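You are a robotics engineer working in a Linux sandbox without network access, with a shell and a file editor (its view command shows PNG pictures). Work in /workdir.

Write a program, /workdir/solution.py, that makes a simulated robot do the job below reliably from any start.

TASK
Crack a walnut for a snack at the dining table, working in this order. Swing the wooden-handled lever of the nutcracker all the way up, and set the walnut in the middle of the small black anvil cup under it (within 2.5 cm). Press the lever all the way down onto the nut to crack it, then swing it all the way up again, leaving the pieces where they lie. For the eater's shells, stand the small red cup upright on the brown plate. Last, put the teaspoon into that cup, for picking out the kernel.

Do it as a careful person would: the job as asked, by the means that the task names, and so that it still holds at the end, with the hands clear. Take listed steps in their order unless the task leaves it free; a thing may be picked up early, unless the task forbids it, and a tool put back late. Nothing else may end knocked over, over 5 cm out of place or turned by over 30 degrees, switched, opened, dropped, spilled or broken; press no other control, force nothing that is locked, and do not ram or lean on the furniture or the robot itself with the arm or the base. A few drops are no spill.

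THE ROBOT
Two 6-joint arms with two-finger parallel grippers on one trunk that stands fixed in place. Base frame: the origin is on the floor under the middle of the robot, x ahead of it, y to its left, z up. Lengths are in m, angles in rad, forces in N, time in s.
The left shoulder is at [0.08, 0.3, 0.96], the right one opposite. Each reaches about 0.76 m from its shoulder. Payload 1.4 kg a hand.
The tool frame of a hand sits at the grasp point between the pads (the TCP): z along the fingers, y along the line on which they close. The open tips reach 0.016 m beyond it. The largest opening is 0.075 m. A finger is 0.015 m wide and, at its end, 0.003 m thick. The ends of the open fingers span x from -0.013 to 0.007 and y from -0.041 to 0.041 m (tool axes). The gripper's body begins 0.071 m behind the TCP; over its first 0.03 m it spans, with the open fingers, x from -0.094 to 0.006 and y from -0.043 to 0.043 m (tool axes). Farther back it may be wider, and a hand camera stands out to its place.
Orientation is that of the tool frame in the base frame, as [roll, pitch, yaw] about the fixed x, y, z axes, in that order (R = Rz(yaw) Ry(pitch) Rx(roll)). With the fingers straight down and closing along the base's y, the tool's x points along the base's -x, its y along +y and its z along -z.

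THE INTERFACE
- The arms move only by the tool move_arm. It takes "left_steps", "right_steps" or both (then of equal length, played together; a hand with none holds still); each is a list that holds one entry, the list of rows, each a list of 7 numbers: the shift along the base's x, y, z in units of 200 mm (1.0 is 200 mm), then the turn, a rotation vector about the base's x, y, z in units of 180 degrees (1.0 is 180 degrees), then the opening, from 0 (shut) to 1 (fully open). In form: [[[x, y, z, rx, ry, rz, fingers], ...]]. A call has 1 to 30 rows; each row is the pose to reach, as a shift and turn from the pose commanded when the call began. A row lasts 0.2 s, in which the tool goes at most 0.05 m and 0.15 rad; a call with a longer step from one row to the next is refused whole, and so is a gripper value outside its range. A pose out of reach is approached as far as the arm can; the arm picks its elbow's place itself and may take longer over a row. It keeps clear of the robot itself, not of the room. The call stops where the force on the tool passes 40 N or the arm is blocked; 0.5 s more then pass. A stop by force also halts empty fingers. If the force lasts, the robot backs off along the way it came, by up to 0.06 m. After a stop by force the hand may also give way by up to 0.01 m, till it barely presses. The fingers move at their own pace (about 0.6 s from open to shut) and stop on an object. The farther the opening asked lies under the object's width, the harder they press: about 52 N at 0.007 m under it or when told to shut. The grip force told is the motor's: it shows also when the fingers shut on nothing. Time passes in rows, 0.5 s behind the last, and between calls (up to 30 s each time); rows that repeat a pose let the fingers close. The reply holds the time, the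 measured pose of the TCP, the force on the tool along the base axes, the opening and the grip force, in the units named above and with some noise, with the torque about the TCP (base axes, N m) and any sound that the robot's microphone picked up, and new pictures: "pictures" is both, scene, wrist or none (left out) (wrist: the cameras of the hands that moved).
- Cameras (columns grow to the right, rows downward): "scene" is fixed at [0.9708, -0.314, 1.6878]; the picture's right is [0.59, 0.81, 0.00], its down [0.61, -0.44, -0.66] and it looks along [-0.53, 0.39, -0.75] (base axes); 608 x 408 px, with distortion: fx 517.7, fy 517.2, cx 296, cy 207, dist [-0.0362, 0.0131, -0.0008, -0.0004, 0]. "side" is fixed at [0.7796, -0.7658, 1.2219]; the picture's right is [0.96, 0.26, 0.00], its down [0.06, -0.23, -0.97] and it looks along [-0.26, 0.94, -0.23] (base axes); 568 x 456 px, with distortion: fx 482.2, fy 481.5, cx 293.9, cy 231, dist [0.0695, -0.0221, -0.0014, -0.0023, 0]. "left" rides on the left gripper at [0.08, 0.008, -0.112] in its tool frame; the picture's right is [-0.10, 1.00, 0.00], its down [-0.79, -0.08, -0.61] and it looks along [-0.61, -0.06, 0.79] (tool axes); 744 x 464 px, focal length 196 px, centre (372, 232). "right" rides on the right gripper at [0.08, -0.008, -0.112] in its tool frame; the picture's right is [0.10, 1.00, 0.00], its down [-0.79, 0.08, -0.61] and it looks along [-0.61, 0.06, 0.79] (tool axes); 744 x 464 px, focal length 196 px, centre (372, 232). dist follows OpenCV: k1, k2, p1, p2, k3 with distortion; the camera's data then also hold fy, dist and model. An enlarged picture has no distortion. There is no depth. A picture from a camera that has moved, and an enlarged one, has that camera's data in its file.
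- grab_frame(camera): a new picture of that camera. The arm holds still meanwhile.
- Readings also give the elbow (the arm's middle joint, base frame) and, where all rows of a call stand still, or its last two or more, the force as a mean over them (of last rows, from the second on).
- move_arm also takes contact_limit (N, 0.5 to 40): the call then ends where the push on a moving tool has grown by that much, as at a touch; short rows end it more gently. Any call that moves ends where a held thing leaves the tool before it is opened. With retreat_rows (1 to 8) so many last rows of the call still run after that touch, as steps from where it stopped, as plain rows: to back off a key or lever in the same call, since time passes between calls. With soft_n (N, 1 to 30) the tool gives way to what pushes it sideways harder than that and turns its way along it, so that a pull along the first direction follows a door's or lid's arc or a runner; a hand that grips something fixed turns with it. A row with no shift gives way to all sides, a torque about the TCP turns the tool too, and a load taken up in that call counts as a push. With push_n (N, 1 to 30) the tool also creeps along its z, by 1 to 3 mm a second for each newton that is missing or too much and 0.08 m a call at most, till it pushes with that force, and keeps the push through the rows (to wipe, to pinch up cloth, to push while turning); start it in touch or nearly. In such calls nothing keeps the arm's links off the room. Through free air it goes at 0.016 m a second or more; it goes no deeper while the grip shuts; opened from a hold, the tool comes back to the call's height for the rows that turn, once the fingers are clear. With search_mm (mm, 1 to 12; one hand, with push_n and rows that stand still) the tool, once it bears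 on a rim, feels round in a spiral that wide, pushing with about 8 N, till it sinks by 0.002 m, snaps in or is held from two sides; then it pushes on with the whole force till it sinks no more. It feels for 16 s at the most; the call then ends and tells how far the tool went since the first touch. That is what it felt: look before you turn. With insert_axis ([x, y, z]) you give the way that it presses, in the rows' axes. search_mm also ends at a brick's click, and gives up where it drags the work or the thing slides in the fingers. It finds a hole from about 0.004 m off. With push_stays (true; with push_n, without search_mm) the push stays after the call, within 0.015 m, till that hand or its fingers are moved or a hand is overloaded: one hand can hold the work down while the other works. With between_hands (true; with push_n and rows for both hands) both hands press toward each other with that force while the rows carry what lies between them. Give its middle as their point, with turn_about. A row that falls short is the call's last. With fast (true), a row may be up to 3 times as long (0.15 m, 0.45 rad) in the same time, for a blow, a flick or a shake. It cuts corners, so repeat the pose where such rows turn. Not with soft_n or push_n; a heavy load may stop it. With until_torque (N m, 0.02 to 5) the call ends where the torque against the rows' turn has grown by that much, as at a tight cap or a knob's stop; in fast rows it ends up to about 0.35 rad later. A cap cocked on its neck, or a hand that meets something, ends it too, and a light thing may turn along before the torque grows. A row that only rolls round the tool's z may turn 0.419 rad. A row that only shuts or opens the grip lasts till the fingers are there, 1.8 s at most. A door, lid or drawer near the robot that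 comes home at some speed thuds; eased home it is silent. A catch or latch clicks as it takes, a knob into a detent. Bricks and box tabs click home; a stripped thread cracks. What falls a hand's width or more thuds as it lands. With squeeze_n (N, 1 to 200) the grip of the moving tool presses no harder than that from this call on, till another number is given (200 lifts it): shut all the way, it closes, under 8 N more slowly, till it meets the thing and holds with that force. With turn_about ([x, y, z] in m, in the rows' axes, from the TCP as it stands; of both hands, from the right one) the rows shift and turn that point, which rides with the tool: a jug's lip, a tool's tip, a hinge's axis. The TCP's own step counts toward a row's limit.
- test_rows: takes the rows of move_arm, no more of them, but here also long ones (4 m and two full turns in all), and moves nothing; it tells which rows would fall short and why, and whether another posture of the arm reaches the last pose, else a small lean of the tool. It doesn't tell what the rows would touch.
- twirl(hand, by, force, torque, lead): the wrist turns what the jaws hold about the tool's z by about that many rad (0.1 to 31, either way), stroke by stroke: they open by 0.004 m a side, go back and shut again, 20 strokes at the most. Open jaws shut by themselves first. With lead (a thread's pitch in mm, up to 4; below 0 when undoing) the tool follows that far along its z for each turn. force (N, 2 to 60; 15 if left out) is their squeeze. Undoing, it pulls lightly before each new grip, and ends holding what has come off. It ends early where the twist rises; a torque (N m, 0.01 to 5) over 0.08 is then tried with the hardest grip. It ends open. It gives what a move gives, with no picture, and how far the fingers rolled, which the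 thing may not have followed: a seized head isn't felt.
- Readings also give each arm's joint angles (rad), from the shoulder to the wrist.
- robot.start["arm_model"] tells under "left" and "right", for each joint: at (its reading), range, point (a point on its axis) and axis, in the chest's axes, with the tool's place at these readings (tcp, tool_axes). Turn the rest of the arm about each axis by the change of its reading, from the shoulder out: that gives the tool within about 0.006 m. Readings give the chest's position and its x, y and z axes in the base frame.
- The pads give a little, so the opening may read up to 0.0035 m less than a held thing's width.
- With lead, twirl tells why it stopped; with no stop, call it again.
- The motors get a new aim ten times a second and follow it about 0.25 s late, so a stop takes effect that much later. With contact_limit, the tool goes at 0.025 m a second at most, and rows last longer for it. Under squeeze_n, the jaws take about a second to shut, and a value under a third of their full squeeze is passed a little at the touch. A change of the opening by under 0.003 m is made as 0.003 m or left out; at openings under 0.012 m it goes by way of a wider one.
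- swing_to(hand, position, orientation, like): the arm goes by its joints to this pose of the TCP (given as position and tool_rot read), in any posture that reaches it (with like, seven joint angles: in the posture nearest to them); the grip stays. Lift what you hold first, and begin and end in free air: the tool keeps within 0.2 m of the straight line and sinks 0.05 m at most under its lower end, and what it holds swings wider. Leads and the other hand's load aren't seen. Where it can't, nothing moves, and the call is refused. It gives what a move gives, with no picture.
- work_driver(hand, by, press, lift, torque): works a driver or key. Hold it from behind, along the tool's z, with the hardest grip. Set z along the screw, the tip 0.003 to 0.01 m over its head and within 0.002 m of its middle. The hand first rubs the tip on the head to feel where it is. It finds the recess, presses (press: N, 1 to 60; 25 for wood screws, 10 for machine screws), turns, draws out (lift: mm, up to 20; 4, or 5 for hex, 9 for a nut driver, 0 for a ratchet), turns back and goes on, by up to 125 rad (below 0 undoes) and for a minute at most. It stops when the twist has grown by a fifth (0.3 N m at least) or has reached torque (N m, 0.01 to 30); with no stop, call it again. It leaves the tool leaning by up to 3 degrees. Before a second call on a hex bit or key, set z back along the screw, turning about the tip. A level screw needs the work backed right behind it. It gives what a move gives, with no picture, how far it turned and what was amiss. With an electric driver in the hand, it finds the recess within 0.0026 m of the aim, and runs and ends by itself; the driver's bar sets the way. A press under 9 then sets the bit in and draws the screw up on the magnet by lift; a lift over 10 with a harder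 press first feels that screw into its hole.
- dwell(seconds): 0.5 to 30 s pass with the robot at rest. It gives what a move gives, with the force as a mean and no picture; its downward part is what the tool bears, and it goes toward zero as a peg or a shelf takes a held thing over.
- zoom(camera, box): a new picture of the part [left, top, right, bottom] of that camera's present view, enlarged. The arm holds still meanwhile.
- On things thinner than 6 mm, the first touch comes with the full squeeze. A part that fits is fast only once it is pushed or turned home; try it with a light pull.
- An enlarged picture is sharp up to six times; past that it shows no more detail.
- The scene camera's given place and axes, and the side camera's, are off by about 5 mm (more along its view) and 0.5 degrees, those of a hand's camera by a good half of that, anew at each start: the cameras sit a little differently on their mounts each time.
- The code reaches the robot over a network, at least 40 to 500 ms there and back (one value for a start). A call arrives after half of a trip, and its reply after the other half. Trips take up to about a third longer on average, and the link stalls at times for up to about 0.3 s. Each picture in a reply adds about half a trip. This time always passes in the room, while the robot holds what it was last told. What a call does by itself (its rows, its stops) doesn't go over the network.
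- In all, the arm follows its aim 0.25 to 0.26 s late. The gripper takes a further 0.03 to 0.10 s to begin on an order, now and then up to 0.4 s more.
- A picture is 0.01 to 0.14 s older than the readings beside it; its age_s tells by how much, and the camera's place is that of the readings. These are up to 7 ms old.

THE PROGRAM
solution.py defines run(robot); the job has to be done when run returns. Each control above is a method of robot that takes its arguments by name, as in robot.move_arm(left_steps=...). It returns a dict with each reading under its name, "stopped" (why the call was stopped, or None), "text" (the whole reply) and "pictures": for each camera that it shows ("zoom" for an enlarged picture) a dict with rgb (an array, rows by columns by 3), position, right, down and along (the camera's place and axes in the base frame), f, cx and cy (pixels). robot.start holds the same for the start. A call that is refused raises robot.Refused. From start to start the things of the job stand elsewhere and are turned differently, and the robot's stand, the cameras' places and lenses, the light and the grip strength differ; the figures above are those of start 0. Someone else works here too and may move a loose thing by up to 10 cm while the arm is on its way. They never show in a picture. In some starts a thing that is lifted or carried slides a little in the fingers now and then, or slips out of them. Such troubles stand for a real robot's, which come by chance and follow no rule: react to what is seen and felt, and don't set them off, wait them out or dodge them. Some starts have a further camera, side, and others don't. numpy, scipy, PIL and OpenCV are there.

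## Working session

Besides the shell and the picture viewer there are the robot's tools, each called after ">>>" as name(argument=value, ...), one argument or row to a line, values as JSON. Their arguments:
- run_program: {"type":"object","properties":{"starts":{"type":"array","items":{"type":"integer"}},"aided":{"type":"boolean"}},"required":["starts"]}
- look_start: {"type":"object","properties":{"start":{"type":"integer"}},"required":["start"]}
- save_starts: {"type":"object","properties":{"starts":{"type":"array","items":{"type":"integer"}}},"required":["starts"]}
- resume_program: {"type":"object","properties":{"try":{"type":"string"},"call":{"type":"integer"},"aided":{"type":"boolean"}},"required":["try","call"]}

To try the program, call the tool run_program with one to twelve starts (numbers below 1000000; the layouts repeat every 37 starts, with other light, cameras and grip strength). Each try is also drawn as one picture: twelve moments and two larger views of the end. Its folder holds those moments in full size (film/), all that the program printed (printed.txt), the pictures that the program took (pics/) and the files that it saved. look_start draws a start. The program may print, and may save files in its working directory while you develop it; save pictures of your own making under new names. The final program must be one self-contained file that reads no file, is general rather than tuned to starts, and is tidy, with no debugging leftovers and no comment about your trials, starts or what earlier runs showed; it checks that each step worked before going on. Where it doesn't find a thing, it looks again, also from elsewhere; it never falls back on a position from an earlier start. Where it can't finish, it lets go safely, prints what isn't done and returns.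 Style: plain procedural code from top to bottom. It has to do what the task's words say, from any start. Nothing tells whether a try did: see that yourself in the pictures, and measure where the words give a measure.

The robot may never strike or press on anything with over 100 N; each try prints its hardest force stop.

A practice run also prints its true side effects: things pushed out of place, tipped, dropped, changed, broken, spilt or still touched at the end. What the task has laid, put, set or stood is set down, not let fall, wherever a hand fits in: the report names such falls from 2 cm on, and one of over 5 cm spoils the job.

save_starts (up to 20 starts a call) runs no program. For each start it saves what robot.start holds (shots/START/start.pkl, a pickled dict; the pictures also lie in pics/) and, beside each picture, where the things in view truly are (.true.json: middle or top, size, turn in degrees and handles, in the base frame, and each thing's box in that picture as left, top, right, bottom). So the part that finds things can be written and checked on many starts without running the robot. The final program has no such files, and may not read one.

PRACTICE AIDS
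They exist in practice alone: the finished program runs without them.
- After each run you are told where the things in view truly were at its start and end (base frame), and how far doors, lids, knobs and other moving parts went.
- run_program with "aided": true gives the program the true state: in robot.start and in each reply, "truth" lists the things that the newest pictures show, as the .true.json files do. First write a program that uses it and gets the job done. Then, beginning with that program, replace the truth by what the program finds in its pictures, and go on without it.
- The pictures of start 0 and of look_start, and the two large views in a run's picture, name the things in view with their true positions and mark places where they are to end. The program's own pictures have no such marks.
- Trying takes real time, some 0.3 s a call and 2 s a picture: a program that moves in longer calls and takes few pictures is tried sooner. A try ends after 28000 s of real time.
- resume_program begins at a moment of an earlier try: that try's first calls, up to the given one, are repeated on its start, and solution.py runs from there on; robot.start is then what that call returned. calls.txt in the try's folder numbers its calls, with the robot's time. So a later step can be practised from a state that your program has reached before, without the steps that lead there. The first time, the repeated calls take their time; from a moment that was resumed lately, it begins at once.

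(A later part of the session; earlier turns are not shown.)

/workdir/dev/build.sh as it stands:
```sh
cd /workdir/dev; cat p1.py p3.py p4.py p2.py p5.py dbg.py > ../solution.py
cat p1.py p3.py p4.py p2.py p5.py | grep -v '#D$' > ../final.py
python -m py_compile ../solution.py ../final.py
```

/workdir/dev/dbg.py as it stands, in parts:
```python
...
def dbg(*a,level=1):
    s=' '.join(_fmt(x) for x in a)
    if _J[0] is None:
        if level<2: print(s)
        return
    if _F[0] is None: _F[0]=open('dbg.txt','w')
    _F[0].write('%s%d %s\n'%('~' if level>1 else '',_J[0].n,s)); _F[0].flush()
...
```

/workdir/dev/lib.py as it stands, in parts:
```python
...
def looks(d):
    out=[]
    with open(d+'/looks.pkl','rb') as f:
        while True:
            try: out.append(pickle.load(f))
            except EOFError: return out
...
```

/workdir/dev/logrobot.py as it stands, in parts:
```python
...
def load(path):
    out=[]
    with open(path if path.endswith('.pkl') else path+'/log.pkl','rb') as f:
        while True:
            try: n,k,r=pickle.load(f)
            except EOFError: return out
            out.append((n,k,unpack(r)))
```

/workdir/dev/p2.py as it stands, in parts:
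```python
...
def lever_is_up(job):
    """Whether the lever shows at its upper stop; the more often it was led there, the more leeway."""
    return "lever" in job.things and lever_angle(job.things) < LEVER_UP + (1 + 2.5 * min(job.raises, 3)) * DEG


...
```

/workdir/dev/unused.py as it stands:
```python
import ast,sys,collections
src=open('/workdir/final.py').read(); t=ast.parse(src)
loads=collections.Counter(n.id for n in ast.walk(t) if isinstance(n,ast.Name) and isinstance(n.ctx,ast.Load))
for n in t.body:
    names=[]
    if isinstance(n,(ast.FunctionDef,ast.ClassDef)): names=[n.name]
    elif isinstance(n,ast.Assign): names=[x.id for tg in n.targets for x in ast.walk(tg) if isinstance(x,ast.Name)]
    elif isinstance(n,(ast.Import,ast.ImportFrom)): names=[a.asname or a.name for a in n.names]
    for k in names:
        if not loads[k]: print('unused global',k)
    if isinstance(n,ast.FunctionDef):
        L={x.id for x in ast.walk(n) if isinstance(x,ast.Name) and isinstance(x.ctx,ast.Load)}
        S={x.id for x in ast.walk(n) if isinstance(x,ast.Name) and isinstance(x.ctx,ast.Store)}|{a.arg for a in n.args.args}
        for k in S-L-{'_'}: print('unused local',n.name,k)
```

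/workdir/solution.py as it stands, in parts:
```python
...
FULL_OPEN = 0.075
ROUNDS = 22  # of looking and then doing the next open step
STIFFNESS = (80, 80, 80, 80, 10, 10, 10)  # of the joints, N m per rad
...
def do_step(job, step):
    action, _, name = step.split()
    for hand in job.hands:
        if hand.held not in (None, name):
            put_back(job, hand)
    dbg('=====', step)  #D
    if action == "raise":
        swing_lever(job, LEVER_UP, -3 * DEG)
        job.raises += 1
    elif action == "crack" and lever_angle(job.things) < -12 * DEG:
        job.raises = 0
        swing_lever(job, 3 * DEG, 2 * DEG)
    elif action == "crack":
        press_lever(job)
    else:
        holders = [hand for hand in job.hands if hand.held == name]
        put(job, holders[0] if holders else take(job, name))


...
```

```bash
cd /workdir && cat dev/dbg.py | head -110; for d in runs/036_start17[0-3]; do echo $d; grep -A2 "swung" $d/dbg.txt | cut -c1-200; done
```

```text
import os as _os, sys as _sys, time as _time
_sys.path.insert(0,'/workdir/dev')
from logrobot import Logged
_J=[None]; _F=[None]; _T0=_time.time()
NAMES={'nutcracker':'lever nutcracker','plate':'nut dish','cup':'custard cup','walnut':'walnut','spoon':'teaspoon'}
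def _fmt(a):
    if isinstance(a,np.ndarray): return '['+' '.join('%.1f'%x for x in a.ravel())+']'
    if isinstance(a,dict): return ' '.join('%s:%s'%(k[:3],_fmt(v)) for k,v in a.items() if not(isinstance(v,tuple) and v[1]==0))
    if isinstance(a,(tuple,list)): return '('+','.join(_fmt(x) for x in a)+')'
    if isinstance(a,(float,np.floating)): return '%.3g'%a
    return str(a)
def dbg(*a,level=1):
    s=' '.join(_fmt(x) for x in a)
    if _J[0] is None:
        if level<2: print(s)
        return
    if _F[0] is None: _F[0]=open('dbg.txt','w')
    _F[0].write('%s%d %s\n'%('~' if level>1 else '',_J[0].n,s)); _F[0].flush()
def draw(view,poses,shapes=None):
    im=(cv2.cvtColor(view.lab,cv2.COLOR_Lab2BGR)*255).clip(0,255).astype(np.uint8)
    for n in poses:
        for u in project(view,outline(view,[n],poses,shapes or SHAPES)[0]): cv2.circle(im,tuple(np.round(u*8).astype(int).tolist()),6,(0,255,0),-1,shift=3)
    return im
def dbg_view(job,view,poses,shapes=None):
    if _J[0] is None: return
    _os.makedirs('fit',exist_ok=True); cv2.imwrite('fit/%03d.jpg'%_J[0].n,draw(view,poses,shapes))
def truth_things(T):
    out={}
    for n,k in NAMES.items():
        if k in T: out[n]=shift(*T[k]['centre'][:2],T[k]['centre'][2] if n=='walnut' else TABLE_Z)@turn(z=T[k]['yaw']*DEG)
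    out['lever']=lever_pose(out['nutcracker'],T['nutcracker lever']['now']*DEG)
    return out
def dbg_truth(*names):
    if _J[0] is None: return
    T=_J[0].truth
    for n in names:
        if n=='lever' and T: dbg('   TRUE lever',T['nutcracker lever']['now'])
        elif NAMES.get(n) in T: t=T[NAMES[n]]; dbg('   TRUE',n,np.array(t['centre'])*1e3,t['yaw'],t['tilt'])
import pickle as _pk, re as _re
def dbg_reply(job,hand):
    r=job.reading
    if r['stopped']: dbg('STOP',r['stopped'])
    extra=[l for l in r['text'].split('\n') if _re.search('sound|heard|thud|crack|click|short|reach',l)]
    if extra: dbg('TEXT',extra)
def dbg_state(job,hand,view,poses,target):
    if _J[0] is None: return
    with open('looks.pkl','ab') as f: _pk.dump(dict(n=_J[0].n,hand=dict(vars(hand)),things=dict(job.things),target=target,reading={k:v for k,v in job.reading.items() if k!='pictures'},truth=dict(_J[0].truth)),f)
PICS=False
def dbg_pic(job,hand): dbg_zoom(job,true_pose(job,hand)[:3,3])
def dbg_zoom(job,p):
    if _J[0] is None or not PICS: return
    c='side' if 'side' in job.robot.start['pictures'] else 'scene'
    v=make_view(job.robot.start['pictures'][c]); u=project(v,p); r=0.11*pixels_per_metre(v,p)
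    lo,hi=np.clip(u-r,0,v.size),np.clip(u+r,0,v.size)
    if min(hi-lo)>20:
        im=job.robot.zoom(camera=c,box=[int(a) for a in (*lo,*hi)])['pictures']['zoom']['rgb']
        _os.makedirs('near',exist_ok=True); cv2.imwrite('near/%03d.jpg'%_J[0].n,im[...,::-1])
def dbg_rel(job,hand,name,base):
    if _J[0] is None or not _J[0].truth: return
    T=_J[0].truth; mid={'cup':(0,0,.0225),'spoon':(0,0,.003),'walnut':(0,0,0)}[name]
    P=true_pose(job,hand)@hand.grip; e=carry(P,mid); t=np.array(T[NAMES[name]]['centre'])
    B=job.things[base]; TB=truth_things(T)[base]
    if base=='nutcracker': e,t=carry(inv(B),e)-ANVIL,carry(inv(TB),t)-ANVIL
    else: e,t=e-(*B[:2,3],TABLE_Z),t-TB[:3,3]
    dbg('   REL',name,'est',e*1e3,np.arccos(P[2,2])/DEG,heading(P)/DEG,'true',t*1e3,T[NAMES[name]]['tilt'],T[NAMES[name]]['yaw'])
def dbg_end(job):
    dbg('END',job.reading['time_s'],_time.time()-_T0,_time.process_time())
runs/036_start170
47 swung (1.5,2.3,0.7) 22.6
47    TRUE lever -75
47    TRUE nutcracker [553.0 -66.0 799.0] 1 0
--
103 swung (3.1,-0.1,-0.3) 21.2
103    TRUE lever 2.6
103    TRUE nutcracker [553.0 -66.0 799.0] 1 0
--
145 swung (1,1.8,-2.4) 22.6
145    TRUE lever -75
145    TRUE nutcracker [558.0 -67.0 799.0] 4 0
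runs/036_start171
34 swung (1.5,2.3,0.5) 22
34    TRUE lever -74.9
34    TRUE nutcracker [602.0 -66.0 799.0] 1 0
--
84 swung (1.4,-0.7,-1) 21.2
84    TRUE lever 3.8
84    TRUE nutcracker [602.0 -66.0 799.0] 1 0
--
126 swung (1.5,1.7,0.1) 22
126    TRUE lever -75
126    TRUE nutcracker [605.0 -66.0 799.0] 2 0
runs/036_start172
36 swung (0.5,1.8,0.6) 22.8
36    TRUE lever -75
36    TRUE nutcracker [609.0 -67.0 799.0] 4 0
--
93 swung (0,-0.8,-0.3) 22
93    TRUE lever 4.5
93    TRUE nutcracker [607.0 -68.0 799.0] 3 0
--
134 swung (5.1,4.9,0.4) 23.6
134    TRUE lever -75
134    TRUE nutcracker [619.0 -70.0 800.0] 8 1
runs/036_start173
41 swung (1.6,4.2,2.9) 22
41    TRUE lever -75
41    TRUE nutcracker [555.0 -16.0 799.0] 2 0
--
106 swung (1.5,0.4,0.1) 22
106    TRUE lever 4.2
106    TRUE nutcracker [555.0 -16.0 799.0] 2 0
--
152 swung (1.3,2.9,-0.3) 22.3
152    TRUE lever -75
152    TRUE nutcracker [559.0 -17.0 799.0] 4 0
```

```bash
cd /workdir && sed -n 40,70p runs/037_start154/dbg.txt | cut -c1-220; python - <<'E'
import glob,re
from collections import Counter
c=Counter(); after=[]
for d in sorted(glob.glob('runs/03[3-7]_start*')):
    L=open(d+'/dbg.txt').read().split('\n')
    for i,l in enumerate(L):
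        if ' swung ' in l:
            a=float(L[i+1].split()[-1])
            if a<-30:
                c[a]+=1
                nxt=[x for x in L[i+2:] if 'TRUE lever' in x][:1]
                b=float(nxt[0].split()[-1]) if nxt else None
                if a>-74.6 or (b is not None and b>-74.6): print(d,l,a,b)
print(sorted(c.items()))
E
```

```text
~33   settle [0.0 1.5 -6.7] [0.2 0.6 -0.3] (-8,7.7,0.8)
~34   settle [-0.8 0.8 -3.0] [0.5 0.1 -0.0] (-3.4,2.3,1.9)
~35   settle [-0.3 0.9 -0.8] [0.2 -0.0 0.2] (-6.6,5.5,2.3)
35   settled [-0.3 0.9 -0.8] (-6.6,5.5,2.3)
36 fingers 0 21.8 9.1
37 swung (-3.9,2.7,1.5) 22.7
37    TRUE lever -73.2
37    TRUE nutcracker [550.0 85.0 799.0] 0 0
38 fingers 0.044 43.5 0.2
39 travel left [486.4 113.1 1083.6] way ([200.0 400.0 970.0]) 14.9
41 sight scene (nutcracker,0.784,942,942) [555.6 85.5 760.0] 0.127 
42 sight scene (lever,0.95,290,383) [556.6 180.5 834.0] -73 
43 sight scene (plate,0.984,314,314) [606.3 340.6 760.2] 3.78e-13 
43 gauge -0.214
44 sight scene (cup,0.933,180,180,19.3,35,34.4) [420.1 379.8 760.0] -1.67e-11 
45 sight scene (spoon,0.963,157,162) [453.7 211.7 760.0] -88.6 
46 sight scene (walnut,0.769,70,70,57.9,66.1,33.5) [372.7 212.2 774.5] -107 
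46    TRUE lever -73.2
46    TRUE nutcracker [550.0 85.0 799.0] 0 0
46    TRUE plate [600.0 340.0 772.0] 90 0
46    TRUE cup [414.0 380.0 783.0] 156 0
46    TRUE walnut [367.0 212.0 775.0] -93 14
46    TRUE spoon [448.0 212.0 762.0] -89 2
46 ===== place the walnut
46 grip walnut right 0.537 [56.4 38.7 10.9 13.2]
46 travel right [201.3 -400.1 967.5] way ([371.0 206.3 852.2]) 21.3
48 mount right [-4.8 2.1 -3.0] han:(0.788,149)
49 look right [5.0 -12.5 -13.0] [-2.5 1.6 -2.7] nut:(0.609,468) lev:(0.82,143) pla:(0.521,127) cup:(0.785,103) spo:(0.631,148) wal:(0.615,72)
49 grip walnut right 0.549 [55.0 35.9 19.1 24.3]
49 travel right [377.7 191.8 843.9] way ([369.0 205.8 819.2]) 4.16e-14
51 look right [3.0 -13.6 -14.3] [-3.0 1.6 -2.0] nut:(0.575,236) lev:(0.983,13) pla:(0.428,192) cup:(0.792,85) spo:(0.634,155) wal:(0.621,70)
runs/037_start154 37 swung (-3.9,2.7,1.5) 22.7 -73.2 -73.2
[(-75.0, 90), (-74.9, 5), (-74.7, 3), (-73.2, 1)]
```

```bash
cd /workdir && cat dev/p3.py | grep -v '#D$'
```

```text
# ------------------------------------------------------------------ the arms

def tool_turn(yaw, tilt, lean=0.0):
    """Fingers down and headed at yaw, tilted ahead about the closing line, leaning left."""
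    return turn(z=yaw) @ turn(x=lean) @ turn(y=np.pi - tilt)


def read_pose(job, hand):
    pose = shift(*job.reading[hand.name + "_position"])
    pose[:3, :3] = Rotation.from_euler("xyz", job.reading[hand.name + "_tool_rot"]).as_matrix()
    return pose


def true_pose(job, hand):
    return nudged(read_pose(job, hand), hand.error)


def width(job, hand):
    return job.reading[hand.name + "_gripper_width"]


def posture(hand, pose):
    """Azimuth, pitch, swivel and roll for a tool pose, and the angle to spare in the joints."""
    wrist = carry(pose, (-0.044, 0, -0.166)) - (0.06, 0.3 * hand.side, 0.96)
    azimuth = np.arctan2(wrist[1], wrist[0])
    local = turn(z=-azimuth) @ pose
    pitch, swivel = np.arctan2(local[0, 2], -local[2, 2]), np.arcsin(local[1, 2])
    roll = np.arctan2(-local[1, 0], local[1, 1])
    out = norm(wrist[:2]) - 0.02 - 0.074 * np.sin(pitch)
    up = wrist[2] + 0.074 * np.cos(pitch)
    stretch = np.hypot(out, up) / 0.516
    forearm = np.arctan2(out, up) + np.arccos(min(stretch, 1))
    spare = min(6 * (0.985 - stretch), stretch - 0.25, 1.5 - abs(2.9 - pitch - forearm),
                1.3 - abs(swivel), 2.0 - abs(roll))
    return np.array([azimuth, pitch, swivel, roll]), spare


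def joints_spare(hand, poses):
    return min(posture(hand, nudged(pose, -hand.error))[1] for pose in poses)


def line(hand, start, end, step):
    """Poses along a straight line, turning the way that the wrist's joints can."""
    before, after = posture(hand, start)[0], posture(hand, end)[0]
    way = end[:3, 3] - start[:3, 3]
    count = 1 + int(max(norm(way) / step, abs(after - before).sum() / 0.14))
    poses = []
    for share in np.linspace(0, 1, count + 1)[1:]:
        azimuth, pitch, swivel, roll = before + share * (after - before)
        poses.append(shift(*start[:3, 3] + share * way) @ turn(z=azimuth) @ turn(y=-pitch)
                     @ turn(x=swivel) @ turn(z=roll) @ turn(y=np.pi))
    return poses


def aim_where_it_is(job, hand):
    """Makes the commanded pose known again after a call that did not run as told."""
    hand.aim = read_pose(job, hand)
    job.reading = job.robot.swing_to(hand=hand.name, like=job.reading[hand.name + "_joint angles"],
                                     position=job.reading[hand.name + "_position"],
                                     orientation=job.reading[hand.name + "_tool_rot"])


def send(job, hand, aims, **options):
    """Commands poses, as the arm reads them, one a row."""
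    for index in range(0, len(aims), 30):
        part = aims[index:index + 30]
        rows = [[*(difference(hand.aim, aim) / np.repeat([0.2, np.pi], 3)).tolist(),
                 float(min(hand.opening / FULL_OPEN, 1))] for aim in part]
        job.reading = job.robot.move_arm(**{hand.name + "_steps": [rows]}, **options)
        hand.aim, stopped = part[-1], job.reading["stopped"] or ""
        if hand.held and ("left the tool" in stopped or width(job, hand) < HANDLING[hand.held].thinnest):
            stopped, hand.held = "the %s slipped out" % hand.held, None
        if job.reading["stopped"] or "out of reach" in job.reading["text"]:
            with suppress(job.robot.Refused):
                aim_where_it_is(job, hand)
        if stopped:
            raise Setback(stopped)


def move(job, hand, stations, step=0.01):
    """Takes the hand through true poses on straight lines."""
    aims = [hand.aim]
    for station in stations:
        aims += line(hand, aims[-1], nudged(station, -hand.error), step)
    send(job, hand, aims[1:])


def settle(job, hand, goal, tolerance=0.0015):
    """Moves to a pose close by and makes up for friction, but does not lean on what it touches."""
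    move(job, hand, [goal])
    for gain in (0.9, 1, 1.3, 1.5, 1.5, 0):
        missing = difference(true_pose(job, hand), goal)
        force = job.reading[hand.name + "_wrist_force"]
        if force[2] > 6.5 or -missing[:3] @ force > 10 * norm(missing[:3]):
            move(job, hand, [true_pose(job, hand)])
            break
        if not gain or not tolerance < norm(missing[:3]) < 0.025 or norm(missing[3:]) > 0.09:
            break
        send(job, hand, [nudged(hand.aim, gain * missing)] * 2)
    if norm(missing[:3]) > 0.012:
        raise Setback("the %s hand met something on its way" % hand.name)


def set_fingers(job, hand, opening, squeeze=200):
    hand.opening = opening
    try:
        send(job, hand, [hand.aim] * 3, squeeze_n=squeeze)
    except Setback:  # a thing that shifts between the fingers stops the call
        send(job, hand, [hand.aim] * 3, squeeze_n=squeeze)


def press_down(job, hand, force, step=0.008, fast=False):
    """Aims each soft joint so far beyond its place that the hand pushes straight down, till any stop."""
    model, pose = job.robot.start["arm_model"][hand.name], read_pose(job, hand)
    actual = aimed = shift(*job.reading["chest position"])
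    for angle, at, point, axis, stiffness in zip(job.reading[hand.name + "_joint angles"], model["at"],
                                                 np.array(model["point"]), np.array(model["axis"]), STIFFNESS):
        torque = np.cross(pose[:3, 3] - carry(actual, point), (0, 0, -force)) @ actual[:3, :3] @ axis
        actual = actual @ shift(*point) @ turn(*axis * (angle - at)) @ shift(*-point)
        aimed = aimed @ shift(*point) @ turn(*axis * (angle - at + torque / stiffness)) @ shift(*-point)
    aims = line(hand, hand.aim, aimed @ inv(actual) @ pose, step)
    with suppress(Setback):
        send(job, hand, (aims[2::3] if fast else aims) + aims[-1:] * 2, fast=fast)


# ------------------------------------------------------------ free ways

def hand_balls(opening):
    """Balls (x, y, z, radius) in the tool's frame that cover the hand, its camera and wrist."""
    ribs = np.array([
        (0.005, 0.0015, 0.014, 0.002), (0.003, 0.003, -0.018, 0.003), (-0.004, 0.011, -0.061, 0.011),
        (-0.04, 0.009, -0.063, 0.009), (-0.085, 0.009, -0.066, 0.011), (-0.056, 0.005, -0.047, 0.006),
        (-0.03, 0.003, -0.018, 0.003), (-0.009, 0.0015, 0.013, 0.002), (-0.012, 0.004, -0.024, 0.004),
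        (-0.03, 0.009, -0.056, 0.009)]) + (0, opening / 2, 0, 0)
    finger = np.linspace(ribs[:-1], ribs[1:], 3, endpoint=False).reshape(-1, 4)
    body = [(x, y, -0.082, 0.012)
            for x in (-0.076, -0.052, -0.028, -0.004) for y in (-0.034, -0.011, 0.011, 0.034)]
    behind = [(-0.044, 0, -0.12, 0.035), (-0.044, 0, -0.175, 0.06), (-0.044, 0, -0.24, 0.055),
              (0.086, 0, -0.12, 0.018), (0.045, 0, -0.125, 0.012)]
    return np.vstack([finger, finger * (1, -1, 1, 1), body, behind])


def held_balls(name, grip):
    """Points all over a thing that sits in the tool at grip, as balls without size."""
    points = np.vstack([share * part.corners[::3] + (1 - share) * part.corners.mean(axis=0)
                        for part in SHAPES[name] for share in (0.1, 0.4, 0.7, 1)])
    return np.column_stack([carry(grip, points), np.zeros(len(points))])


def clearance(things, poses, balls, skip=(), margins=0.0):
    """The least gap, less each pose's margin, between balls riding on poses and the table or a thing."""
    centres = np.vstack([carry(pose, balls[:, :3]) for pose in poses])
    radii = np.add.outer(np.broadcast_to(margins, len(poses)), balls[:, 3]).ravel()
    least = 0.05 if "table" in skip else min(0.05, np.min(centres[:, 2] - radii) - TABLE_Z)
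    for name, pose in things.items():
        if name in skip:
            continue
        local = carry(inv(pose), centres)
        for part in SHAPES[name]:
            to_box = norm(local - local.clip(part.corners.min(axis=0), part.corners.max(axis=0)), axis=1)
            near = to_box - radii < least
            if near.any():
                to_planes = (local[near] @ part.planes[:, :3].T + part.planes[:, 3]).max(axis=1)
                least = min(least, np.min(np.maximum(to_planes, to_box[near]) - radii[near]))
    return least


def ways_between(hand, start, goal):
    """Lists of stations to a goal: the straight way, then ways ever farther back and higher up."""
    yield [goal]
    direct = [start, *line(hand, start, goal, 0.02)]
    pairs = itertools.product(*[
        [(back + rise, end[:3, 3] + (-min(back, end[0, 3] - 0.2), 0, rise))
         for back in (0, 0.06, 0.12, 0.2) for rise in (0, 0.012, 0.025, 0.05, 0.09, 0.15)]
        for end in (start, goal)])
    ranked = [(cost + more + 2 * max(here[2], there[2]), here, there) for (cost, here), (more, there) in pairs]
    for _, *positions in sorted(ranked, key=first):
        for turned in (0, len(direct) // 3):
            yield [shift(*position - pose[:3, 3]) @ pose
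                   for position, pose in zip(positions, (direct[turned], direct[-1 - turned]))] + [goal]


def free_way(job, hand, goal):
    """Stations and poses of the lowest, shortest way to a goal that keeps clear, and more so between its ends."""
    start, things = true_pose(job, hand), job.things
    bodies = [(hand_balls(max(hand.opening, width(job, hand))), 0.035)]
    if hand.held:
        bodies.append((held_balls(hand.held, hand.grip), 0.027))
    end_gaps = [[clearance(things, [end], balls) for end in (start, goal)] for balls, _ in bodies]
    best = -np.inf, None, None
    for way in ways_between(hand, start, goal):
        poses = sum((line(hand, a, b, 0.012) for a, b in zip([start] + way, way)), [])
        if joints_spare(hand, poses) < min(0, joints_spare(hand, [start, goal])) - 0.05:
            continue
        growth = 0.2 * norm(np.array(poses)[:, None, :3, 3] - [start[:3, 3], goal[:3, 3]], axis=2)
        spare = min(clearance(things, poses, balls, margins=(gaps + growth).min(axis=1).clip(max=enough))
                    for (balls, enough), gaps in zip(bodies, end_gaps))
        if spare > best[0] + 0.002:
            best = spare, way, poses
        if best[0] > -0.003:
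            break
    if best[0] < -0.02:
        raise Setback("the %s hand has no free way" % hand.name)
    return best[1:]


def travel(job, hand, goal):
    """Goes to a pose by a free way; with a load in short legs, looking at it after each."""
    way, poses = free_way(job, hand, goal)
    for _ in range(6):
        if hand.held and len(poses) > 12:
            move(job, hand, poses[:9], 0.013)
            look(job, hand)
            way, poses = free_way(job, hand, goal)
    move(job, hand, way, 0.012 if hand.held else 0.028)


def park(job):
    """Takes the hands out of the view; a loaded one to where it could put its load down."""
    for hand in job.hands:
        goal = shift(0.2, 0.4 * hand.side, 0.97) @ tool_turn(35 * DEG * hand.side, 0)
        if hand.held:
            goal = raised(hand.spot @ inv(hand.grip), 0.03)
        if norm(difference(true_pose(job, hand), goal)[:3]) > 0.03:
            travel(job, hand, goal)


# ------------------------------------------------------- looking from a hand

def hand_view(job, hand, picture):
    """The view of a hand's camera, placed where that camera is believed to be."""
    view = make_view(picture)
    view.pose = true_pose(job, hand) @ hand.mount_error @ inv(read_pose(job, hand)) @ view.pose
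    return view


def measure_mount(job, hand):
    """Finds how the camera sits on the hand from the outline of the open fingers."""
    picture = job.robot.zoom(camera=hand.name, box=[222, 170, 522, 357])["pictures"]["zoom"]
    pose = true_pose(job, hand)
    poses = {"hand": pose}
    support = fit(hand_view(job, hand, picture), poses, {"hand": [0.004] * 3 + [0] * 3},
                  (8, 6, 4, 2, 2), {"hand": hand_shape(width(job, hand))})
    if support["hand"][0] > 0.5:
        hand.mount_error = inv(poses["hand"]) @ pose @ hand.mount_error
        hand.mount_known = True


def look(job, hand, target=None):
    """Measures the hand's true pose, its load and the things round it in a picture from that hand."""
    if not hand.mount_known and width(job, hand) > 0.07:
        measure_mount(job, hand)
    view = hand_view(job, hand, job.robot.grab_frame(camera=hand.name)["pictures"][hand.name])
    poses = dict(job.things)
    spreads = {name: SPREADS[name] for name in poses if name != "nutcracker"}
    spreads["hand"] = np.repeat([0.006, 1.5 * DEG] if hand.error.any() else [0.013, 3 * DEG], 3)
    poses["hand"] = true_pose(job, hand)
    shapes = {**SHAPES, "hand": hand_shape(width(job, hand))}
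    riders = ["hand"]
    if hand.held:
        riders.append("load")
        poses["load"] = shift(*poses["hand"][:3, 3] - view.pose[:3, 3]) @ view.pose
        seat = inv(poses["load"]) @ poses["hand"] @ hand.grip
        shapes["load"] = [solid(part.shade, carry(seat, part.corners)) for part in SHAPES[hand.held]]
        spreads["load"] = HANDLING[hand.held].play * UNITS
        align(view, poses, "load", spreads["load"], ["load"], shapes, riders)
    marks = [name for name in job.things if name != target or name == "nutcracker"]
    if len(outline(view, marks, poses, shapes)[0]) < 100:
        marks = list(job.things)
    align(view, poses, "hand", spreads["hand"], marks, shapes, riders)
    if target in spreads:
        align(view, poses, target, 2 * spreads[target], [target], shapes, riders)
    support = fit(view, poses, spreads, (5, 3, 2, 2), shapes, riders)
    error = difference(read_pose(job, hand), poses["hand"])
    seen = [name for name, (share, count) in support.items() if share > 0.42 and count > 12]
    if target and target not in seen:
        job.missed = target
        raise Setback("the %s is not where it was seen before" % target)
    if target or sum(support[name][1] for name in seen if name not in riders) > 100:
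        hand.error = error
        job.things.update({name: poses[name] for name in seen if name not in riders})
    if "load" in seen:
        hand.grip = inv(poses["hand"]) @ poses["load"] @ seat
    return view
```

```bash
cd /workdir && cat dev/p4.py | grep -v '#D$'; cat dev/logrobot.py; ls runs/037_start154
```

```text
# ------------------------------------------------- choosing grips and places

YAWS = np.arange(0, 360, 15) * DEG

# opening, approach: how wide and how high the fingers stand before they go down;
# bear_down: how hard the fingertips rest on the table; play: as SPREADS, in the fingers, along the
# camera's axes; base: what the thing goes on; hover, stand_off: how high over its place and
# how far back the hand looks from; release: how far the fingers open to let go.
HANDLING = {
    "walnut": SimpleNamespace(
        opening=0.056, approach=0.042, bear_down=0, squeeze=18, thinnest=0.022, thickest=0.042,
        play=(0, 2, 0, 0, 0, 0), base="nutcracker", hover=0.02, stand_off=0.03, release=0.014),
    "cup": SimpleNamespace(
        opening=0.034, approach=0.045, bear_down=0, squeeze=42, thinnest=0.0015, thickest=0.016,
        play=(4, 10, 6, 8, 5, 6), base="plate", hover=0.028, stand_off=0.008, release=0.02),
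    "spoon": SimpleNamespace(
        opening=0.028, approach=0.025, bear_down=4.5, squeeze=30, thinnest=0.001, thickest=0.012,
        play=(0.5, 4, 2, 6, 0, 0), base="cup", hover=0.04, stand_off=0.012, release=0.016),
}


def grips_on(name):
    """(cost, tool pose in the thing's frame) for the ways to take a thing."""
    if name == "walnut":
        return [(0.4 * np.sin(yaw) ** 2 + abs(tilt - 25) / 300,
                 tool_turn(yaw, tilt * DEG) @ shift(0.003, 0, -0.006))
                for yaw in YAWS for tilt in (-5, 10, 25, 40)]
    if name == "cup":
        return [(abs(tilt - 25) / 150,
                 turn(z=yaw) @ shift(0, side * CUP_WALL_RADIUS, CUP_HEIGHT - 0.013)
                 @ tool_turn(0, tilt * DEG) @ shift(0.005, 0, -0.002))
                for yaw in YAWS for side in (-1, 1) for tilt in range(20, 60, 6)]
    return [(abs(tilt - 10) / 150,
             shift(0.004, 0, 0.007 * abs(np.sin(tilt * DEG)))
             @ tool_turn(yaw, tilt * DEG) @ shift(0.002, 0, -0.016))
            for yaw in (0, np.pi) for tilt in range(-20, 40, 10)]


def places_for(name, grip):
    """(cost, the thing's pose in the frame of what it goes on) for the ways to leave it."""
    if name == "walnut":
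        places = [shift(*ANVIL) @ shift(0, 0.001, WALNUT_HEIGHT + 0.001) @ tool_turn(yaw, tilt * DEG)
                  @ shift(*-grip[:3, 3]) @ grip for yaw in YAWS for tilt in (44, 50, 56)]
        return [(abs(place[2, 0]) / 3, place) for place in places]
    if name == "cup":
        return [(10 * back, shift(-back, 0, PLATE_FLOOR) @ turn(z=yaw))
                for yaw in YAWS for back in (0, 0.008, 0.013)]
    return [((slope - 30) / 50 + abs(roll) / 150, leaning_spoon(yaw, slope * DEG, roll * DEG))
            for yaw in YAWS for slope in (33, 39, 45) for roll in range(-45, 60, 15)]


def risk(job, hand, name, pose, opening, rise, base=None):
    """The cost of a tool pose, and of the way up from it, for being near a limit or a thing."""
    poses = [pose, raised(pose, rise / 2), raised(pose, rise)]
    (_, _, swivel, roll), spare = posture(hand, nudged(pose, -hand.error))
    if spare < 0 or joints_spare(hand, poses[2:]) < 0:
        return np.inf
    balls = hand_balls(opening)
    tips, wrist = balls[:, 2] > -0.025, balls[:, 2] < -0.09
    gaps = np.array([clearance(job.things, poses, balls[tips], [name, "table", base]) + 0.008,
                     clearance(job.things, poses, balls[~tips & ~wrist], [name, "lever"]) + 0.004,
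                     clearance(job.things, poses, balls[wrist], [name]) * 0.7,
                     clearance({"lever": job.things["lever"]}, poses, balls, ["table"])])
    if gaps.min() < 0.004:
        return np.inf
    return 1.5 * max(0, 0.25 - spare) + 0.05 * (swivel ** 2 + roll ** 2) + 50 * np.sum((0.018 - gaps).clip(0))


def place_risk(job, hand, name, grip, place):
    handling = HANDLING[name]
    pose = job.things[handling.base] @ place @ inv(grip)
    return risk(job, hand, name, pose, handling.thickest + 0.006, handling.hover, handling.base)


def choose_place(job, hand, name, grip, bound=np.inf):
    """The least cost under a bound, and that place, for a thing that sits in the tool at grip."""
    chosen = None
    for cost, place in sorted(places_for(name, grip), key=first):
        if cost < bound:
            cost += place_risk(job, hand, name, grip, place)
        if cost < bound:
            bound, chosen = cost, place
    return bound, chosen


def possible_grips(job, name, hands):
    """(cost, hand, tool pose in the thing's frame) for the grips that it allows where it lies."""
    options = [(cost + risk(job, hand, name, job.things[name] @ tool, HANDLING[name].opening, 0.07), hand, tool)
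               for hand in hands for cost, tool in grips_on(name)]
    return sorted([option for option in options if option[0] < np.inf], key=first)


def direct_grip(job, name, hands):
    """The least cost, and the hand and tool pose, of taking a thing and leaving it at its place."""
    best = np.inf, None, None
    for cost, hand, tool in possible_grips(job, name, hands):
        if cost < best[0]:
            more, place = choose_place(job, hand, name, inv(tool), best[0] - cost)
            if place is not None:
                best = cost + more, hand, tool
    return best


def free_spots(job, name):
    """Poses for a thing on the table between where things first lay, the nearest to it first."""
    pose = job.things[name]
    points = [a + share * (b - a)
              for a, b in itertools.permutations(job.first_seen.values(), 2) for share in (0.1, 0.36)]
    for point in sorted(points, key=lambda point: norm(point - pose[:2, 3])):
        for yaw in heading(pose) + np.array([0, 40, -40, 80, -80]) * DEG:
            spot = shift(*point, TABLE_Z + WALNUT_HEIGHT * (name == "walnut")) @ turn(z=yaw)
            if clearance(job.things, [spot], held_balls(name, shift(z=0.005)), [name, "table"]) > 0.025:
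                yield spot


def choose_grip(job, name, hands):
    """The hand and tool pose to take a thing with, and where that hand can put it down again.

    That is where it lies now or, if no grip there gets it to its place, a spot that allows one.
    """
    cost, hand, tool = direct_grip(job, name, hands)
    if cost < np.inf:
        return hand, tool, job.things[name]
    options, later = possible_grips(job, name, hands), copy(job)
    for spot in free_spots(job, name):
        later.things = {**job.things, name: spot}
        reaching = [(hand, tool, spot) for _, hand, tool in options[:12]
                    if risk(job, hand, name, spot @ tool, HANDLING[name].opening, 0.04) < 0.6]
        if reaching and direct_grip(later, name, job.hands)[0] < 0.75:
            return reaching[0]
    raise Setback("no hand can take the %s to its place" % name)


def on_handle(job, hold, angle):
    """The hand's pose round the handle; it rolls about the handle as the lever rises."""
    share = np.clip((angle - LEVER_LEVEL) / (LEVER_UP - LEVER_LEVEL), 0, 1)
    tilt, lean = hold[0] + (hold[1] - hold[0]) * share * (2 - share)
    return (lever_pose(job.things["nutcracker"], angle) @ shift(y=-HANDLE_RADIUS)
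            @ tool_turn(-90 * DEG, tilt, lean) @ shift(z=0.002))


def choose_lever_hold(job, best_lean, highest):
    """The hand, with its tilt and lean at either stop, that best leads the lever up to an angle."""
    balls = hand_balls(ROUND_HANDLE)
    options = []
    for hand, *changes in itertools.product(
            job.hands, (-15, 0, 15), (-7, 0, 7, 14, 21), (-15, 0, 15, 30), (0, 15, 30)):
        hold = np.add(changes, (0, best_lean, 0, 90)).reshape(2, 2) * DEG
        poses = [on_handle(job, hold, angle) for angle in np.linspace(LEVER_DOWN, highest - 6 * DEG, 7)]
        poses += [backed_off(poses[0], 0.07), backed_off(poses[-1], 0.07)]
        spare = joints_spare(hand, poses)
        if spare > 0:
            gap = clearance(job.things, poses, balls, skip=["lever", "table"])
            options.append((2 * min(spare, 0.2) + 40 * min(gap, 0.01) - np.abs(changes).sum() / 150, hand, hold))
    if not options:
        raise Setback("the lever is out of reach")
    return max(options, key=first)[1:3]
import pickle, cv2, numpy as np, copy
def pack(r):
    r=dict(r)
    if r.get('pictures'):
        r['pictures']={k:{**v,'rgb':cv2.imencode('.png',v['rgb'])[1]} for k,v in r['pictures'].items()}
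    return r
def unpack(r):
    if isinstance(r,dict) and r.get('pictures'):
        r['pictures']={k:{**v,'rgb':cv2.imdecode(v['rgb'],1)} for k,v in r['pictures'].items()}
    return r
class Logged:
    def __init__(s,robot):
        s.r=robot; s.Refused=robot.Refused; s.start=robot.start; s.f=open('log.pkl','wb'); s.n=0
        s.truth={}; s.note(s.start)
        pickle.dump(('start',{},pack(s.start)),s.f)
    def note(s,r):
        for t in r.get('truth',[]) or []: s.truth[t['name']]=t
    def __getattr__(s,name):
        fn=getattr(s.r,name)
        def call(**kw):
            s.n+=1
            try: r=fn(**kw)
            except s.Refused as e:
                pickle.dump((name,kw,str(e)),s.f); raise
            s.note(r)
            pickle.dump((name,kw,pack(r)),s.f); s.f.flush()
            return r
        return call
def load(path):
    out=[]
    with open(path if path.endswith('.pkl') else path+'/log.pkl','rb') as f:
        while True:
            try: n,k,r=pickle.load(f)
            except EOFError: return out
            out.append((n,k,unpack(r)))
calls.txt
dbg.txt
film
film.png
fit
log.pkl
looks.pkl
pics
printed.txt
solution.py
```

```bash
cd /workdir && export OMP_NUM_THREADS=1 OPENBLAS_NUM_THREADS=1 && grep -n "^HANDLE_RADIUS\|^PIVOT\|^LEVER_" final.py && cat > dev/sw.py <<'E'
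import sys,glob,pickle,re
sys.path.insert(0,'/workdir'); sys.path.insert(0,'/workdir/dev')
import final as F, numpy as np
from types import SimpleNamespace as NS
def loadraw(p):
    out=[]
    with open(p,'rb') as f:
        while True:
            try: out.append(pickle.load(f))
            except EOFError: return out
for d in sorted(glob.glob('runs/%s_start*'%sys.argv[1])):
    L=open(d+'/dbg.txt').read().split('\n'); log=loadraw(d+'/log.pkl'); looks=loadraw(d+'/looks.pkl')
    o=[]
    for i,l in enumerate(L):
        if ' swung ' in l:
            a=float(L[i+1].split()[-1]); n=int(l.split()[0])
            if a<-30:
                name,kw,r=log[n]; h='left' if 'left_steps' in kw else 'right'
                rows=np.array(kw[h+'_steps'][0]); p0=np.array(log[n-1][2][h+'_position']); p1=np.array(r[h+'_position'])
                if len(rows)<8: o.append('short %.1f'%a); continue
                t=rows[-3,:3]-rows[-5,:3]; t/=np.linalg.norm(t)
                lag=(rows[-1,:3]*0.2-(p1-p0))
                o.append('%s %.1f lag %.1f f %.1f'%(h[0],a,lag@t*1e3,np.array(r[h+'_wrist_force'])@t))
    print(d[5:],' | '.join(o))
E
python dev/sw.py '03[5-7]'
```

```text
30:PIVOT = (0, 0.095, 0.074)
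32:HANDLE_RADIUS = 0.25  # from the pivot
33:LEVER_DOWN, LEVER_LEVEL, LEVER_UP = 10 * DEG, -4 * DEG, -75 * DEG
035_start125 r -75.0 lag -12.4 f 3.2 | r -75.0 lag -13.4 f 1.8
035_start159 r -74.9 lag -19.2 f 2.9 | r -75.0 lag -15.2 f 3.0
035_start162 r -75.0 lag -13.4 f 2.4 | r -75.0 lag -16.8 f 2.7
035_start163 r -75.0 lag -12.9 f 2.6 | r -75.0 lag -14.6 f 5.2
035_start164 r -75.0 lag -14.7 f 2.8 | r -75.0 lag -15.0 f 4.7
035_start165 r -75.0 lag -16.0 f 4.4 | r -75.0 lag -15.0 f 2.9
035_start44 short -74.7 | short -75.0
035_start53 r -75.0 lag -16.0 f 1.9 | r -75.0 lag -12.7 f 2.5
035_start75 r -75.0 lag -19.3 f 1.7 | r -75.0 lag -20.9 f 2.2
035_start81 short -75.0 | short -75.0
035_start86 r -75.0 lag -16.9 f 2.5 | r -75.0 lag -17.0 f 3.0
035_start87 r -75.0 lag -14.4 f 3.5 | r -75.0 lag -16.2 f 2.6
036_start168 r -75.0 lag -14.9 f 2.6 | r -75.0 lag -15.3 f 3.5
036_start169 r -75.0 lag -16.1 f 3.3 | r -75.0 lag -13.8 f 3.1
036_start170 r -75.0 lag -14.7 f 2.4 | r -75.0 lag -17.1 f 1.1
036_start171 r -74.9 lag -17.0 f 2.3 | r -75.0 lag -13.6 f 1.6
036_start172 r -75.0 lag -20.6 f 1.9 | r -75.0 lag -15.9 f 4.5
036_start173 r -75.0 lag -18.2 f 4.8 | r -75.0 lag -13.2 f 2.7
036_start174 r -75.0 lag -13.4 f 3.7 | r -75.0 lag -10.4 f 4.1
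036_start175 r -75.0 lag -17.8 f 2.0 | r -75.0 lag -17.6 f 2.4
036_start176 r -75.0 lag -13.3 f 2.1 | r -75.0 lag -19.2 f 4.9
036_start177 r -75.0 lag -21.1 f 1.9
036_start178 r -74.7 lag -15.3 f 3.0 | r -74.7 lag -12.4 f 3.1
036_start179 r -75.0 lag -10.8 f 3.6 | r -75.0 lag -10.8 f 3.0
037_start125 r -75.0 lag -11.3 f 3.0
037_start154 l -73.2 lag -3.8 f 3.0
037_start42 r -75.0 lag -18.2 f 3.0
037_start44 short -74.9
037_start60 r -75.0 lag -17.3 f 4.7
```

```bash
cd /workdir && python - <<'E'
import glob,re,numpy as np
E=[]
for d in sorted(glob.glob('runs/03[3-7]_start*')):
    L=open(d+'/dbg.txt').read().split('\n'); last=None; o=[]
    for i,l in enumerate(L):
        m=re.match(r'\d+ sight (\w+) \(lever,([\d.]+).*\] (\S+) $',l)
        if m: last=float(m.group(3)),i
        if 'TRUE lever' in l and last and 'TRUE nutcracker' in L[i+1] and 'TRUE plate' in L[i+2]:
            t=float(l.split()[-1])
            if t<-60: o.append(round(last[0]-t,1)); E.append(last[0]-t)
            last=None
    print(d[5:],o)
E=np.array(E); print(E.mean(),E.std(),np.percentile(E,[0,5,50,95,100]))
E
grep -c "lever hold left" runs/03[2-7]*/dbg.txt | grep -v ":0"
```

```text
033_start105 [0.1, 0.0, 0.1, 0.2, 0.1, 0.2]
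033_start106 [0.3, 0.3, 0.3, 0.3, 0.3]
033_start107 [0.0, 0.0, 0.0, 0.0, 0.0]
033_start108 [1.0, 1.0, 1.0, 1.0, 0.9]
033_start109 [0.3, 0.3, 0.4, 0.4, 0.4]
033_start110 [-1.2, -1.2, -1.2, -1.2, -1.2]
033_start112 [0.2, 0.2, 0.2, 0.2, 0.2, 0.2, 0.2]
033_start114 [-0.1, 0.0, -0.1, -0.1, 0.0]
033_start116 [0.1, 0.2, 0.1, 0.1, 0.1, 0.1, 0.2]
033_start119 [-1.0, -1.0, -1.0, -1.0, -1.0]
033_start121 [-0.5, -0.5, -0.4, -0.4, -0.4]
033_start99 [-0.2, -0.2, -0.1, -0.2, -0.1]
034_start123 [0.4, 0.4, 0.4, 0.4, 0.4, 0.4]
034_start125 [-0.2, -0.2, -0.2, -0.3, -0.3]
034_start127 [-0.4, -0.5, -0.4, -0.4, -0.4]
034_start130 [0.2, 0.2, 0.3, 0.3, 0.3]
034_start148 [-0.3, -0.2, -0.3, -0.3, -0.2]
034_start150 [-0.2, -0.2, -0.2, -0.2, -0.2]
034_start152 [0.0, 0.0, 0.1, 0.1, 0.1]
034_start154 [0.2, 0.2, 0.2, 0.2, 0.2, 0.2]
034_start155 [-0.1, -0.1, -0.1, -0.1, -0.1]
034_start157 [-0.6, -0.6, -0.6, -0.6, -0.6]
034_start159 [0.0, 0.0, -0.1, -0.1, -0.1, 0.0, 0.0, 0.0]
034_start161 [-0.5, -0.5, -0.5, -0.5, -0.5]
035_start125 [-0.2, -0.2, -0.2, -0.2, -0.2, -0.2]
035_start159 [0.0, -0.1, 0.0, 0.0, 0.0, 0.0]
035_start162 [0.0, 0.1, 0.1, 0.1, 0.1]
035_start163 [-0.2, -0.1, -0.2, -0.1, -0.2]
035_start164 [-0.1, 0.0, -0.1, -0.1, -0.1, -0.1]
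035_start165 [0.0, 0.0, 0.0, 0.1, 0.0, 0.0, 0.1]
035_start44 [0.0, 0.0, 0.0, 0.0, 0.0]
035_start53 [0.0, 0.0, 0.0, 0.0, 0.0]
035_start75 [-0.8, -0.8, -0.6, -0.5, -0.5]
035_start81 [0.1, 0.1, 0.1, 0.1, 0.2]
035_start86 [0.2, 0.2, 0.2, 0.2, 0.2, 0.2]
035_start87 [-1.1, -1.1, -1.1, -1.1, -1.1]
036_start168 [0.2, 0.2, 0.2, 0.2, 0.2]
036_start169 [0.1, 0.1, 0.1, 0.1, 0.1]
036_start170 [0.4, 0.5, 0.4, 0.4, 0.4]
036_start171 [0.1, 0.0, 0.0, -0.1, -0.1]
036_start172 [-0.3, -0.3, -0.2, -0.1, -0.1]
036_start173 [-0.2, -0.1, -0.2, -0.2, -0.2]
036_start174 [0.3, 0.2, 0.2, 0.2, 0.1]
036_start175 [-0.9, -0.9, -0.8, -0.8, -0.8]
036_start176 [0.3, 0.2, 0.2, 0.2, 0.2]
036_start177 [0.5, 0.5, 0.4, 0.4, 0.4]
036_start178 [0.0, 0.0, 0.0, 0.0, 0.0]
036_start179 [-0.7, -0.8, -0.8, -0.8, -0.8, -0.8]
037_start125 [-0.2, -0.2]
037_start154 [0.2, 0.2]
037_start42 [1.0, 1.0]
037_start44 [0.0, 0.1]
037_start60 [0.2, 0.1]
-0.07228464419475596 0.41658009452860056 [-1.2 -1.   0.   0.4  1. ]
runs/034_start154/dbg.txt:3
runs/034_start155/dbg.txt:4
runs/035_start44/dbg.txt:4
runs/035_start81/dbg.txt:4
runs/037_start154/dbg.txt:2
runs/037_start44/dbg.txt:3
```

```bash
cd /workdir && sed -i 's/LEVER_UP + (1 + 2.5 \* min(job.raises, 3)) \* DEG/LEVER_UP + 0.7 * 2 ** min(job.raises, 3) * DEG/' dev/p2.py && grep -n "job.raises" dev/p*.py && sh dev/build.sh && sed -i 's/^ROUNDS = 22/ROUNDS = 3/; s/swing_lever(job, LEVER_UP, -3 \* DEG)/swing_lever(job, LEVER_UP + (0 if job.raises else 6.5 * DEG), -3 * DEG)/' solution.py && grep -n "^ROUNDS\|swing_lever(job, LEVER_UP" solution.py
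```

```text
dev/p2.py:202:    return "lever" in job.things and lever_angle(job.things) < LEVER_UP + 0.7 * 2 ** min(job.raises, 3) * DEG
dev/p5.py:184:        job.raises += 1
dev/p5.py:186:        job.raises = 0
26:ROUNDS = 3  # of looking and then doing the next open step
1249:        swing_lever(job, LEVER_UP + (0 if job.raises else 6.5 * DEG), -3 * DEG)
```

>>> run_program(
  starts=[154,44,172,178],
  aided=true,
)

```text
start 154: the program ran to its end; ended at 176 s after 96 calls; force stops 0; side effects: none; picture: runs/038_start154/film.png
truly, at the start (base frame, m): nutcracker lever middle [0.55, 0.01, 0.803], turned to 10.0 degrees (shut -75.0, open 10.0); walnut middle [0.367, 0.212, 0.775], turned -93.0 degrees; nutcracker anvil top [0.55, 0.132, 0.79], turned 90.0 degrees; custard cup middle [0.414, 0.38, 0.783], turned 156.0 degrees; nut dish middle [0.6, 0.34, 0.772], turned 90.0 degrees; teaspoon middle [0.448, 0.212, 0.762], turned -89.0 degrees; lever nutcracker middle [0.55, 0.085, 0.799], turned 0.0 degrees; beeswax candle middle [0.65, 0.52, 0.797], turned 90.0 degrees; beeswax candle middle [0.72, 0.58, 0.797], turned 90.0 degrees
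truly, at the end (base frame, m): nutcracker lever middle [0.55, 0.135, 1.001], turned to -75.0 degrees (shut -75.0, open 10.0); walnut middle [0.548, 0.129, 0.804], turned -122.0 degrees; nutcracker anvil top [0.55, 0.132, 0.79], turned 90.0 degrees; custard cup middle [0.414, 0.38, 0.783], turned 156.0 degrees; nut dish middle [0.6, 0.34, 0.772], turned 90.0 degrees; teaspoon middle [0.448, 0.212, 0.762], turned -89.0 degrees
truly, parts that move: nutcracker lever turns from -75 (shut) to 10 (open) degrees: 10 at the start, -75 to 10 on the way, -75 at the end
Not done: crack the walnut, raise the lever, place the cup, place the spoon

start 44: the program ran to its end; ended at 174 s after 90 calls; force stops 0; side effects: none; picture: runs/038_start44/film.png
truly, at the start (base frame, m): nutcracker lever middle [0.5, 0.16, 0.803], turned to 10.0 degrees (shut -75.0, open 10.0); walnut middle [0.322, 0.191, 0.775], turned -19.0 degrees; nutcracker anvil top [0.5, 0.282, 0.79], turned 90.0 degrees; custard cup middle [0.369, 0.49, 0.783], turned 139.0 degrees; nut dish middle [0.604, 0.507, 0.772], turned -93.0 degrees; teaspoon middle [0.358, 0.344, 0.762], turned 52.0 degrees; lever nutcracker middle [0.5, 0.235, 0.799], turned 0.0 degrees; beeswax candle middle [0.6, 0.67, 0.797], turned 90.0 degrees
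truly, at the end (base frame, m): nutcracker lever middle [0.501, 0.285, 1.001], turned to -75.0 degrees (shut -75.0, open 10.0); walnut middle [0.502, 0.289, 0.806], turned 88.0 degrees; nutcracker anvil top [0.501, 0.282, 0.79], turned 90.0 degrees; custard cup middle [0.369, 0.49, 0.783], turned 139.0 degrees; nut dish middle [0.604, 0.507, 0.772], turned -93.0 degrees; teaspoon middle [0.358, 0.344, 0.762], turned 52.0 degrees; lever nutcracker middle [0.501, 0.235, 0.799], turned 0.0 degrees
truly, parts that move: nutcracker lever turns from -75 (shut) to 10 (open) degrees: 10 at the start, -75 to 10 on the way, -75 at the end
Not done: crack the walnut, raise the lever, place the cup, place the spoon

start 172: the program ran to its end; ended at 180 s after 89 calls; force stops 0; side effects: none; picture: runs/038_start172/film.png
truly, at the start (base frame, m): nutcracker lever middle [0.6, -0.14, 0.803], turned to 10.0 degrees (shut -75.0, open 10.0); walnut middle [0.464, -0.186, 0.775], turned 55.0 degrees; nutcracker anvil top [0.6, -0.018, 0.79], turned 90.0 degrees; custard cup middle [0.465, 0.262, 0.783], turned 38.0 degrees; nut dish middle [0.641, 0.195, 0.772], turned 179.0 degrees; teaspoon middle [0.47, 0.081, 0.762], turned 112.0 degrees; beeswax candle middle [0.7, 0.37, 0.797], turned 90.0 degrees; lever nutcracker middle [0.6, -0.065, 0.799], turned 0.0 degrees; beeswax candle middle [0.77, 0.43, 0.797], turned 90.0 degrees
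truly, at the end (base frame, m): nutcracker lever middle [0.606, -0.018, 1.001], turned to -74.8 degrees (shut -75.0, open 10.0); walnut middle [0.608, -0.013, 0.806], turned 66.0 degrees; nutcracker anvil top [0.606, -0.02, 0.79], turned 94.0 degrees; custard cup middle [0.465, 0.262, 0.783], turned 38.0 degrees; nut dish middle [0.641, 0.195, 0.772], turned 179.0 degrees; teaspoon middle [0.47, 0.081, 0.762], turned 112.0 degrees
truly, parts that move: nutcracker lever turns from -75 (shut) to 10 (open) degrees: 10 at the start, -74.8 to 10 on the way, -74.8 at the end
Not done: crack the walnut, raise the lever, place the cup, place the spoon

start 178: the program ran to its end; ended at 175 s after 85 calls; force stops 0; side effects: none; picture: runs/038_start178/film.png
truly, at the start (base frame, m): nutcracker lever middle [0.6, -0.14, 0.803], turned to 10.0 degrees (shut -75.0, open 10.0); walnut middle [0.436, -0.121, 0.775], turned 5.0 degrees; nutcracker anvil top [0.6, -0.018, 0.79], turned 90.0 degrees; custard cup middle [0.457, 0.323, 0.783], turned -16.0 degrees; nut dish middle [0.65, 0.19, 0.772], turned 90.0 degrees; teaspoon middle [0.474, 0.151, 0.762], turned 82.0 degrees; beeswax candle middle [0.7, 0.37, 0.797], turned 90.0 degrees; lever nutcracker middle [0.6, -0.065, 0.799], turned 0.0 degrees; beeswax candle middle [0.77, 0.43, 0.797], turned 90.0 degrees
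truly, at the end (base frame, m): nutcracker lever middle [0.6, -0.015, 1.001], turned to -75.0 degrees (shut -75.0, open 10.0); walnut middle [0.602, -0.011, 0.806], turned 65.0 degrees; nutcracker anvil top [0.6, -0.018, 0.79], turned 90.0 degrees; custard cup middle [0.457, 0.323, 0.783], turned -16.0 degrees; nut dish middle [0.65, 0.19, 0.772], turned 90.0 degrees; teaspoon middle [0.474, 0.151, 0.762], turned 82.0 degrees; wooden spoon middle [-0.135, 0.7, 0.918], turned 90.0 degrees
truly, parts that move: nutcracker lever turns from -75 (shut) to 10 (open) degrees: 10 at the start, -75 to 10 on the way, -75 at the end
Not done: crack the walnut, raise the lever, place the cup, place the spoon
```

```bash
cd /workdir && grep -h -A1 " swung " runs/038_*/dbg.txt | grep TRUE; sh dev/build.sh && python dev/unused.py && cp final.py solution.py && cp final.py dev/final_v2.py && grep -n "^ROUNDS\|dbg\|truth\|open(\|^import\|^from" solution.py; md5sum solution.py
```

```text
35    TRUE lever -67.8
56    TRUE lever -75
36    TRUE lever -69.7
55    TRUE lever -74.8
33    TRUE lever -68.7
52    TRUE lever -75
33    TRUE lever -68.6
53    TRUE lever -75
8:import itertools
9:from collections import namedtuple
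10:from contextlib import suppress
11:from copy import copy
12:from operator import itemgetter
13:from types import SimpleNamespace
15:import cv2
16:import numpy as np
17:from numpy.linalg import inv, norm
18:from scipy.spatial import ConvexHull
19:from scipy.spatial.transform import Rotation
26:ROUNDS = 22  # of looking and then doing the next open step
8a618d625ece35227fae1f23e282fcf3  solution.py
```

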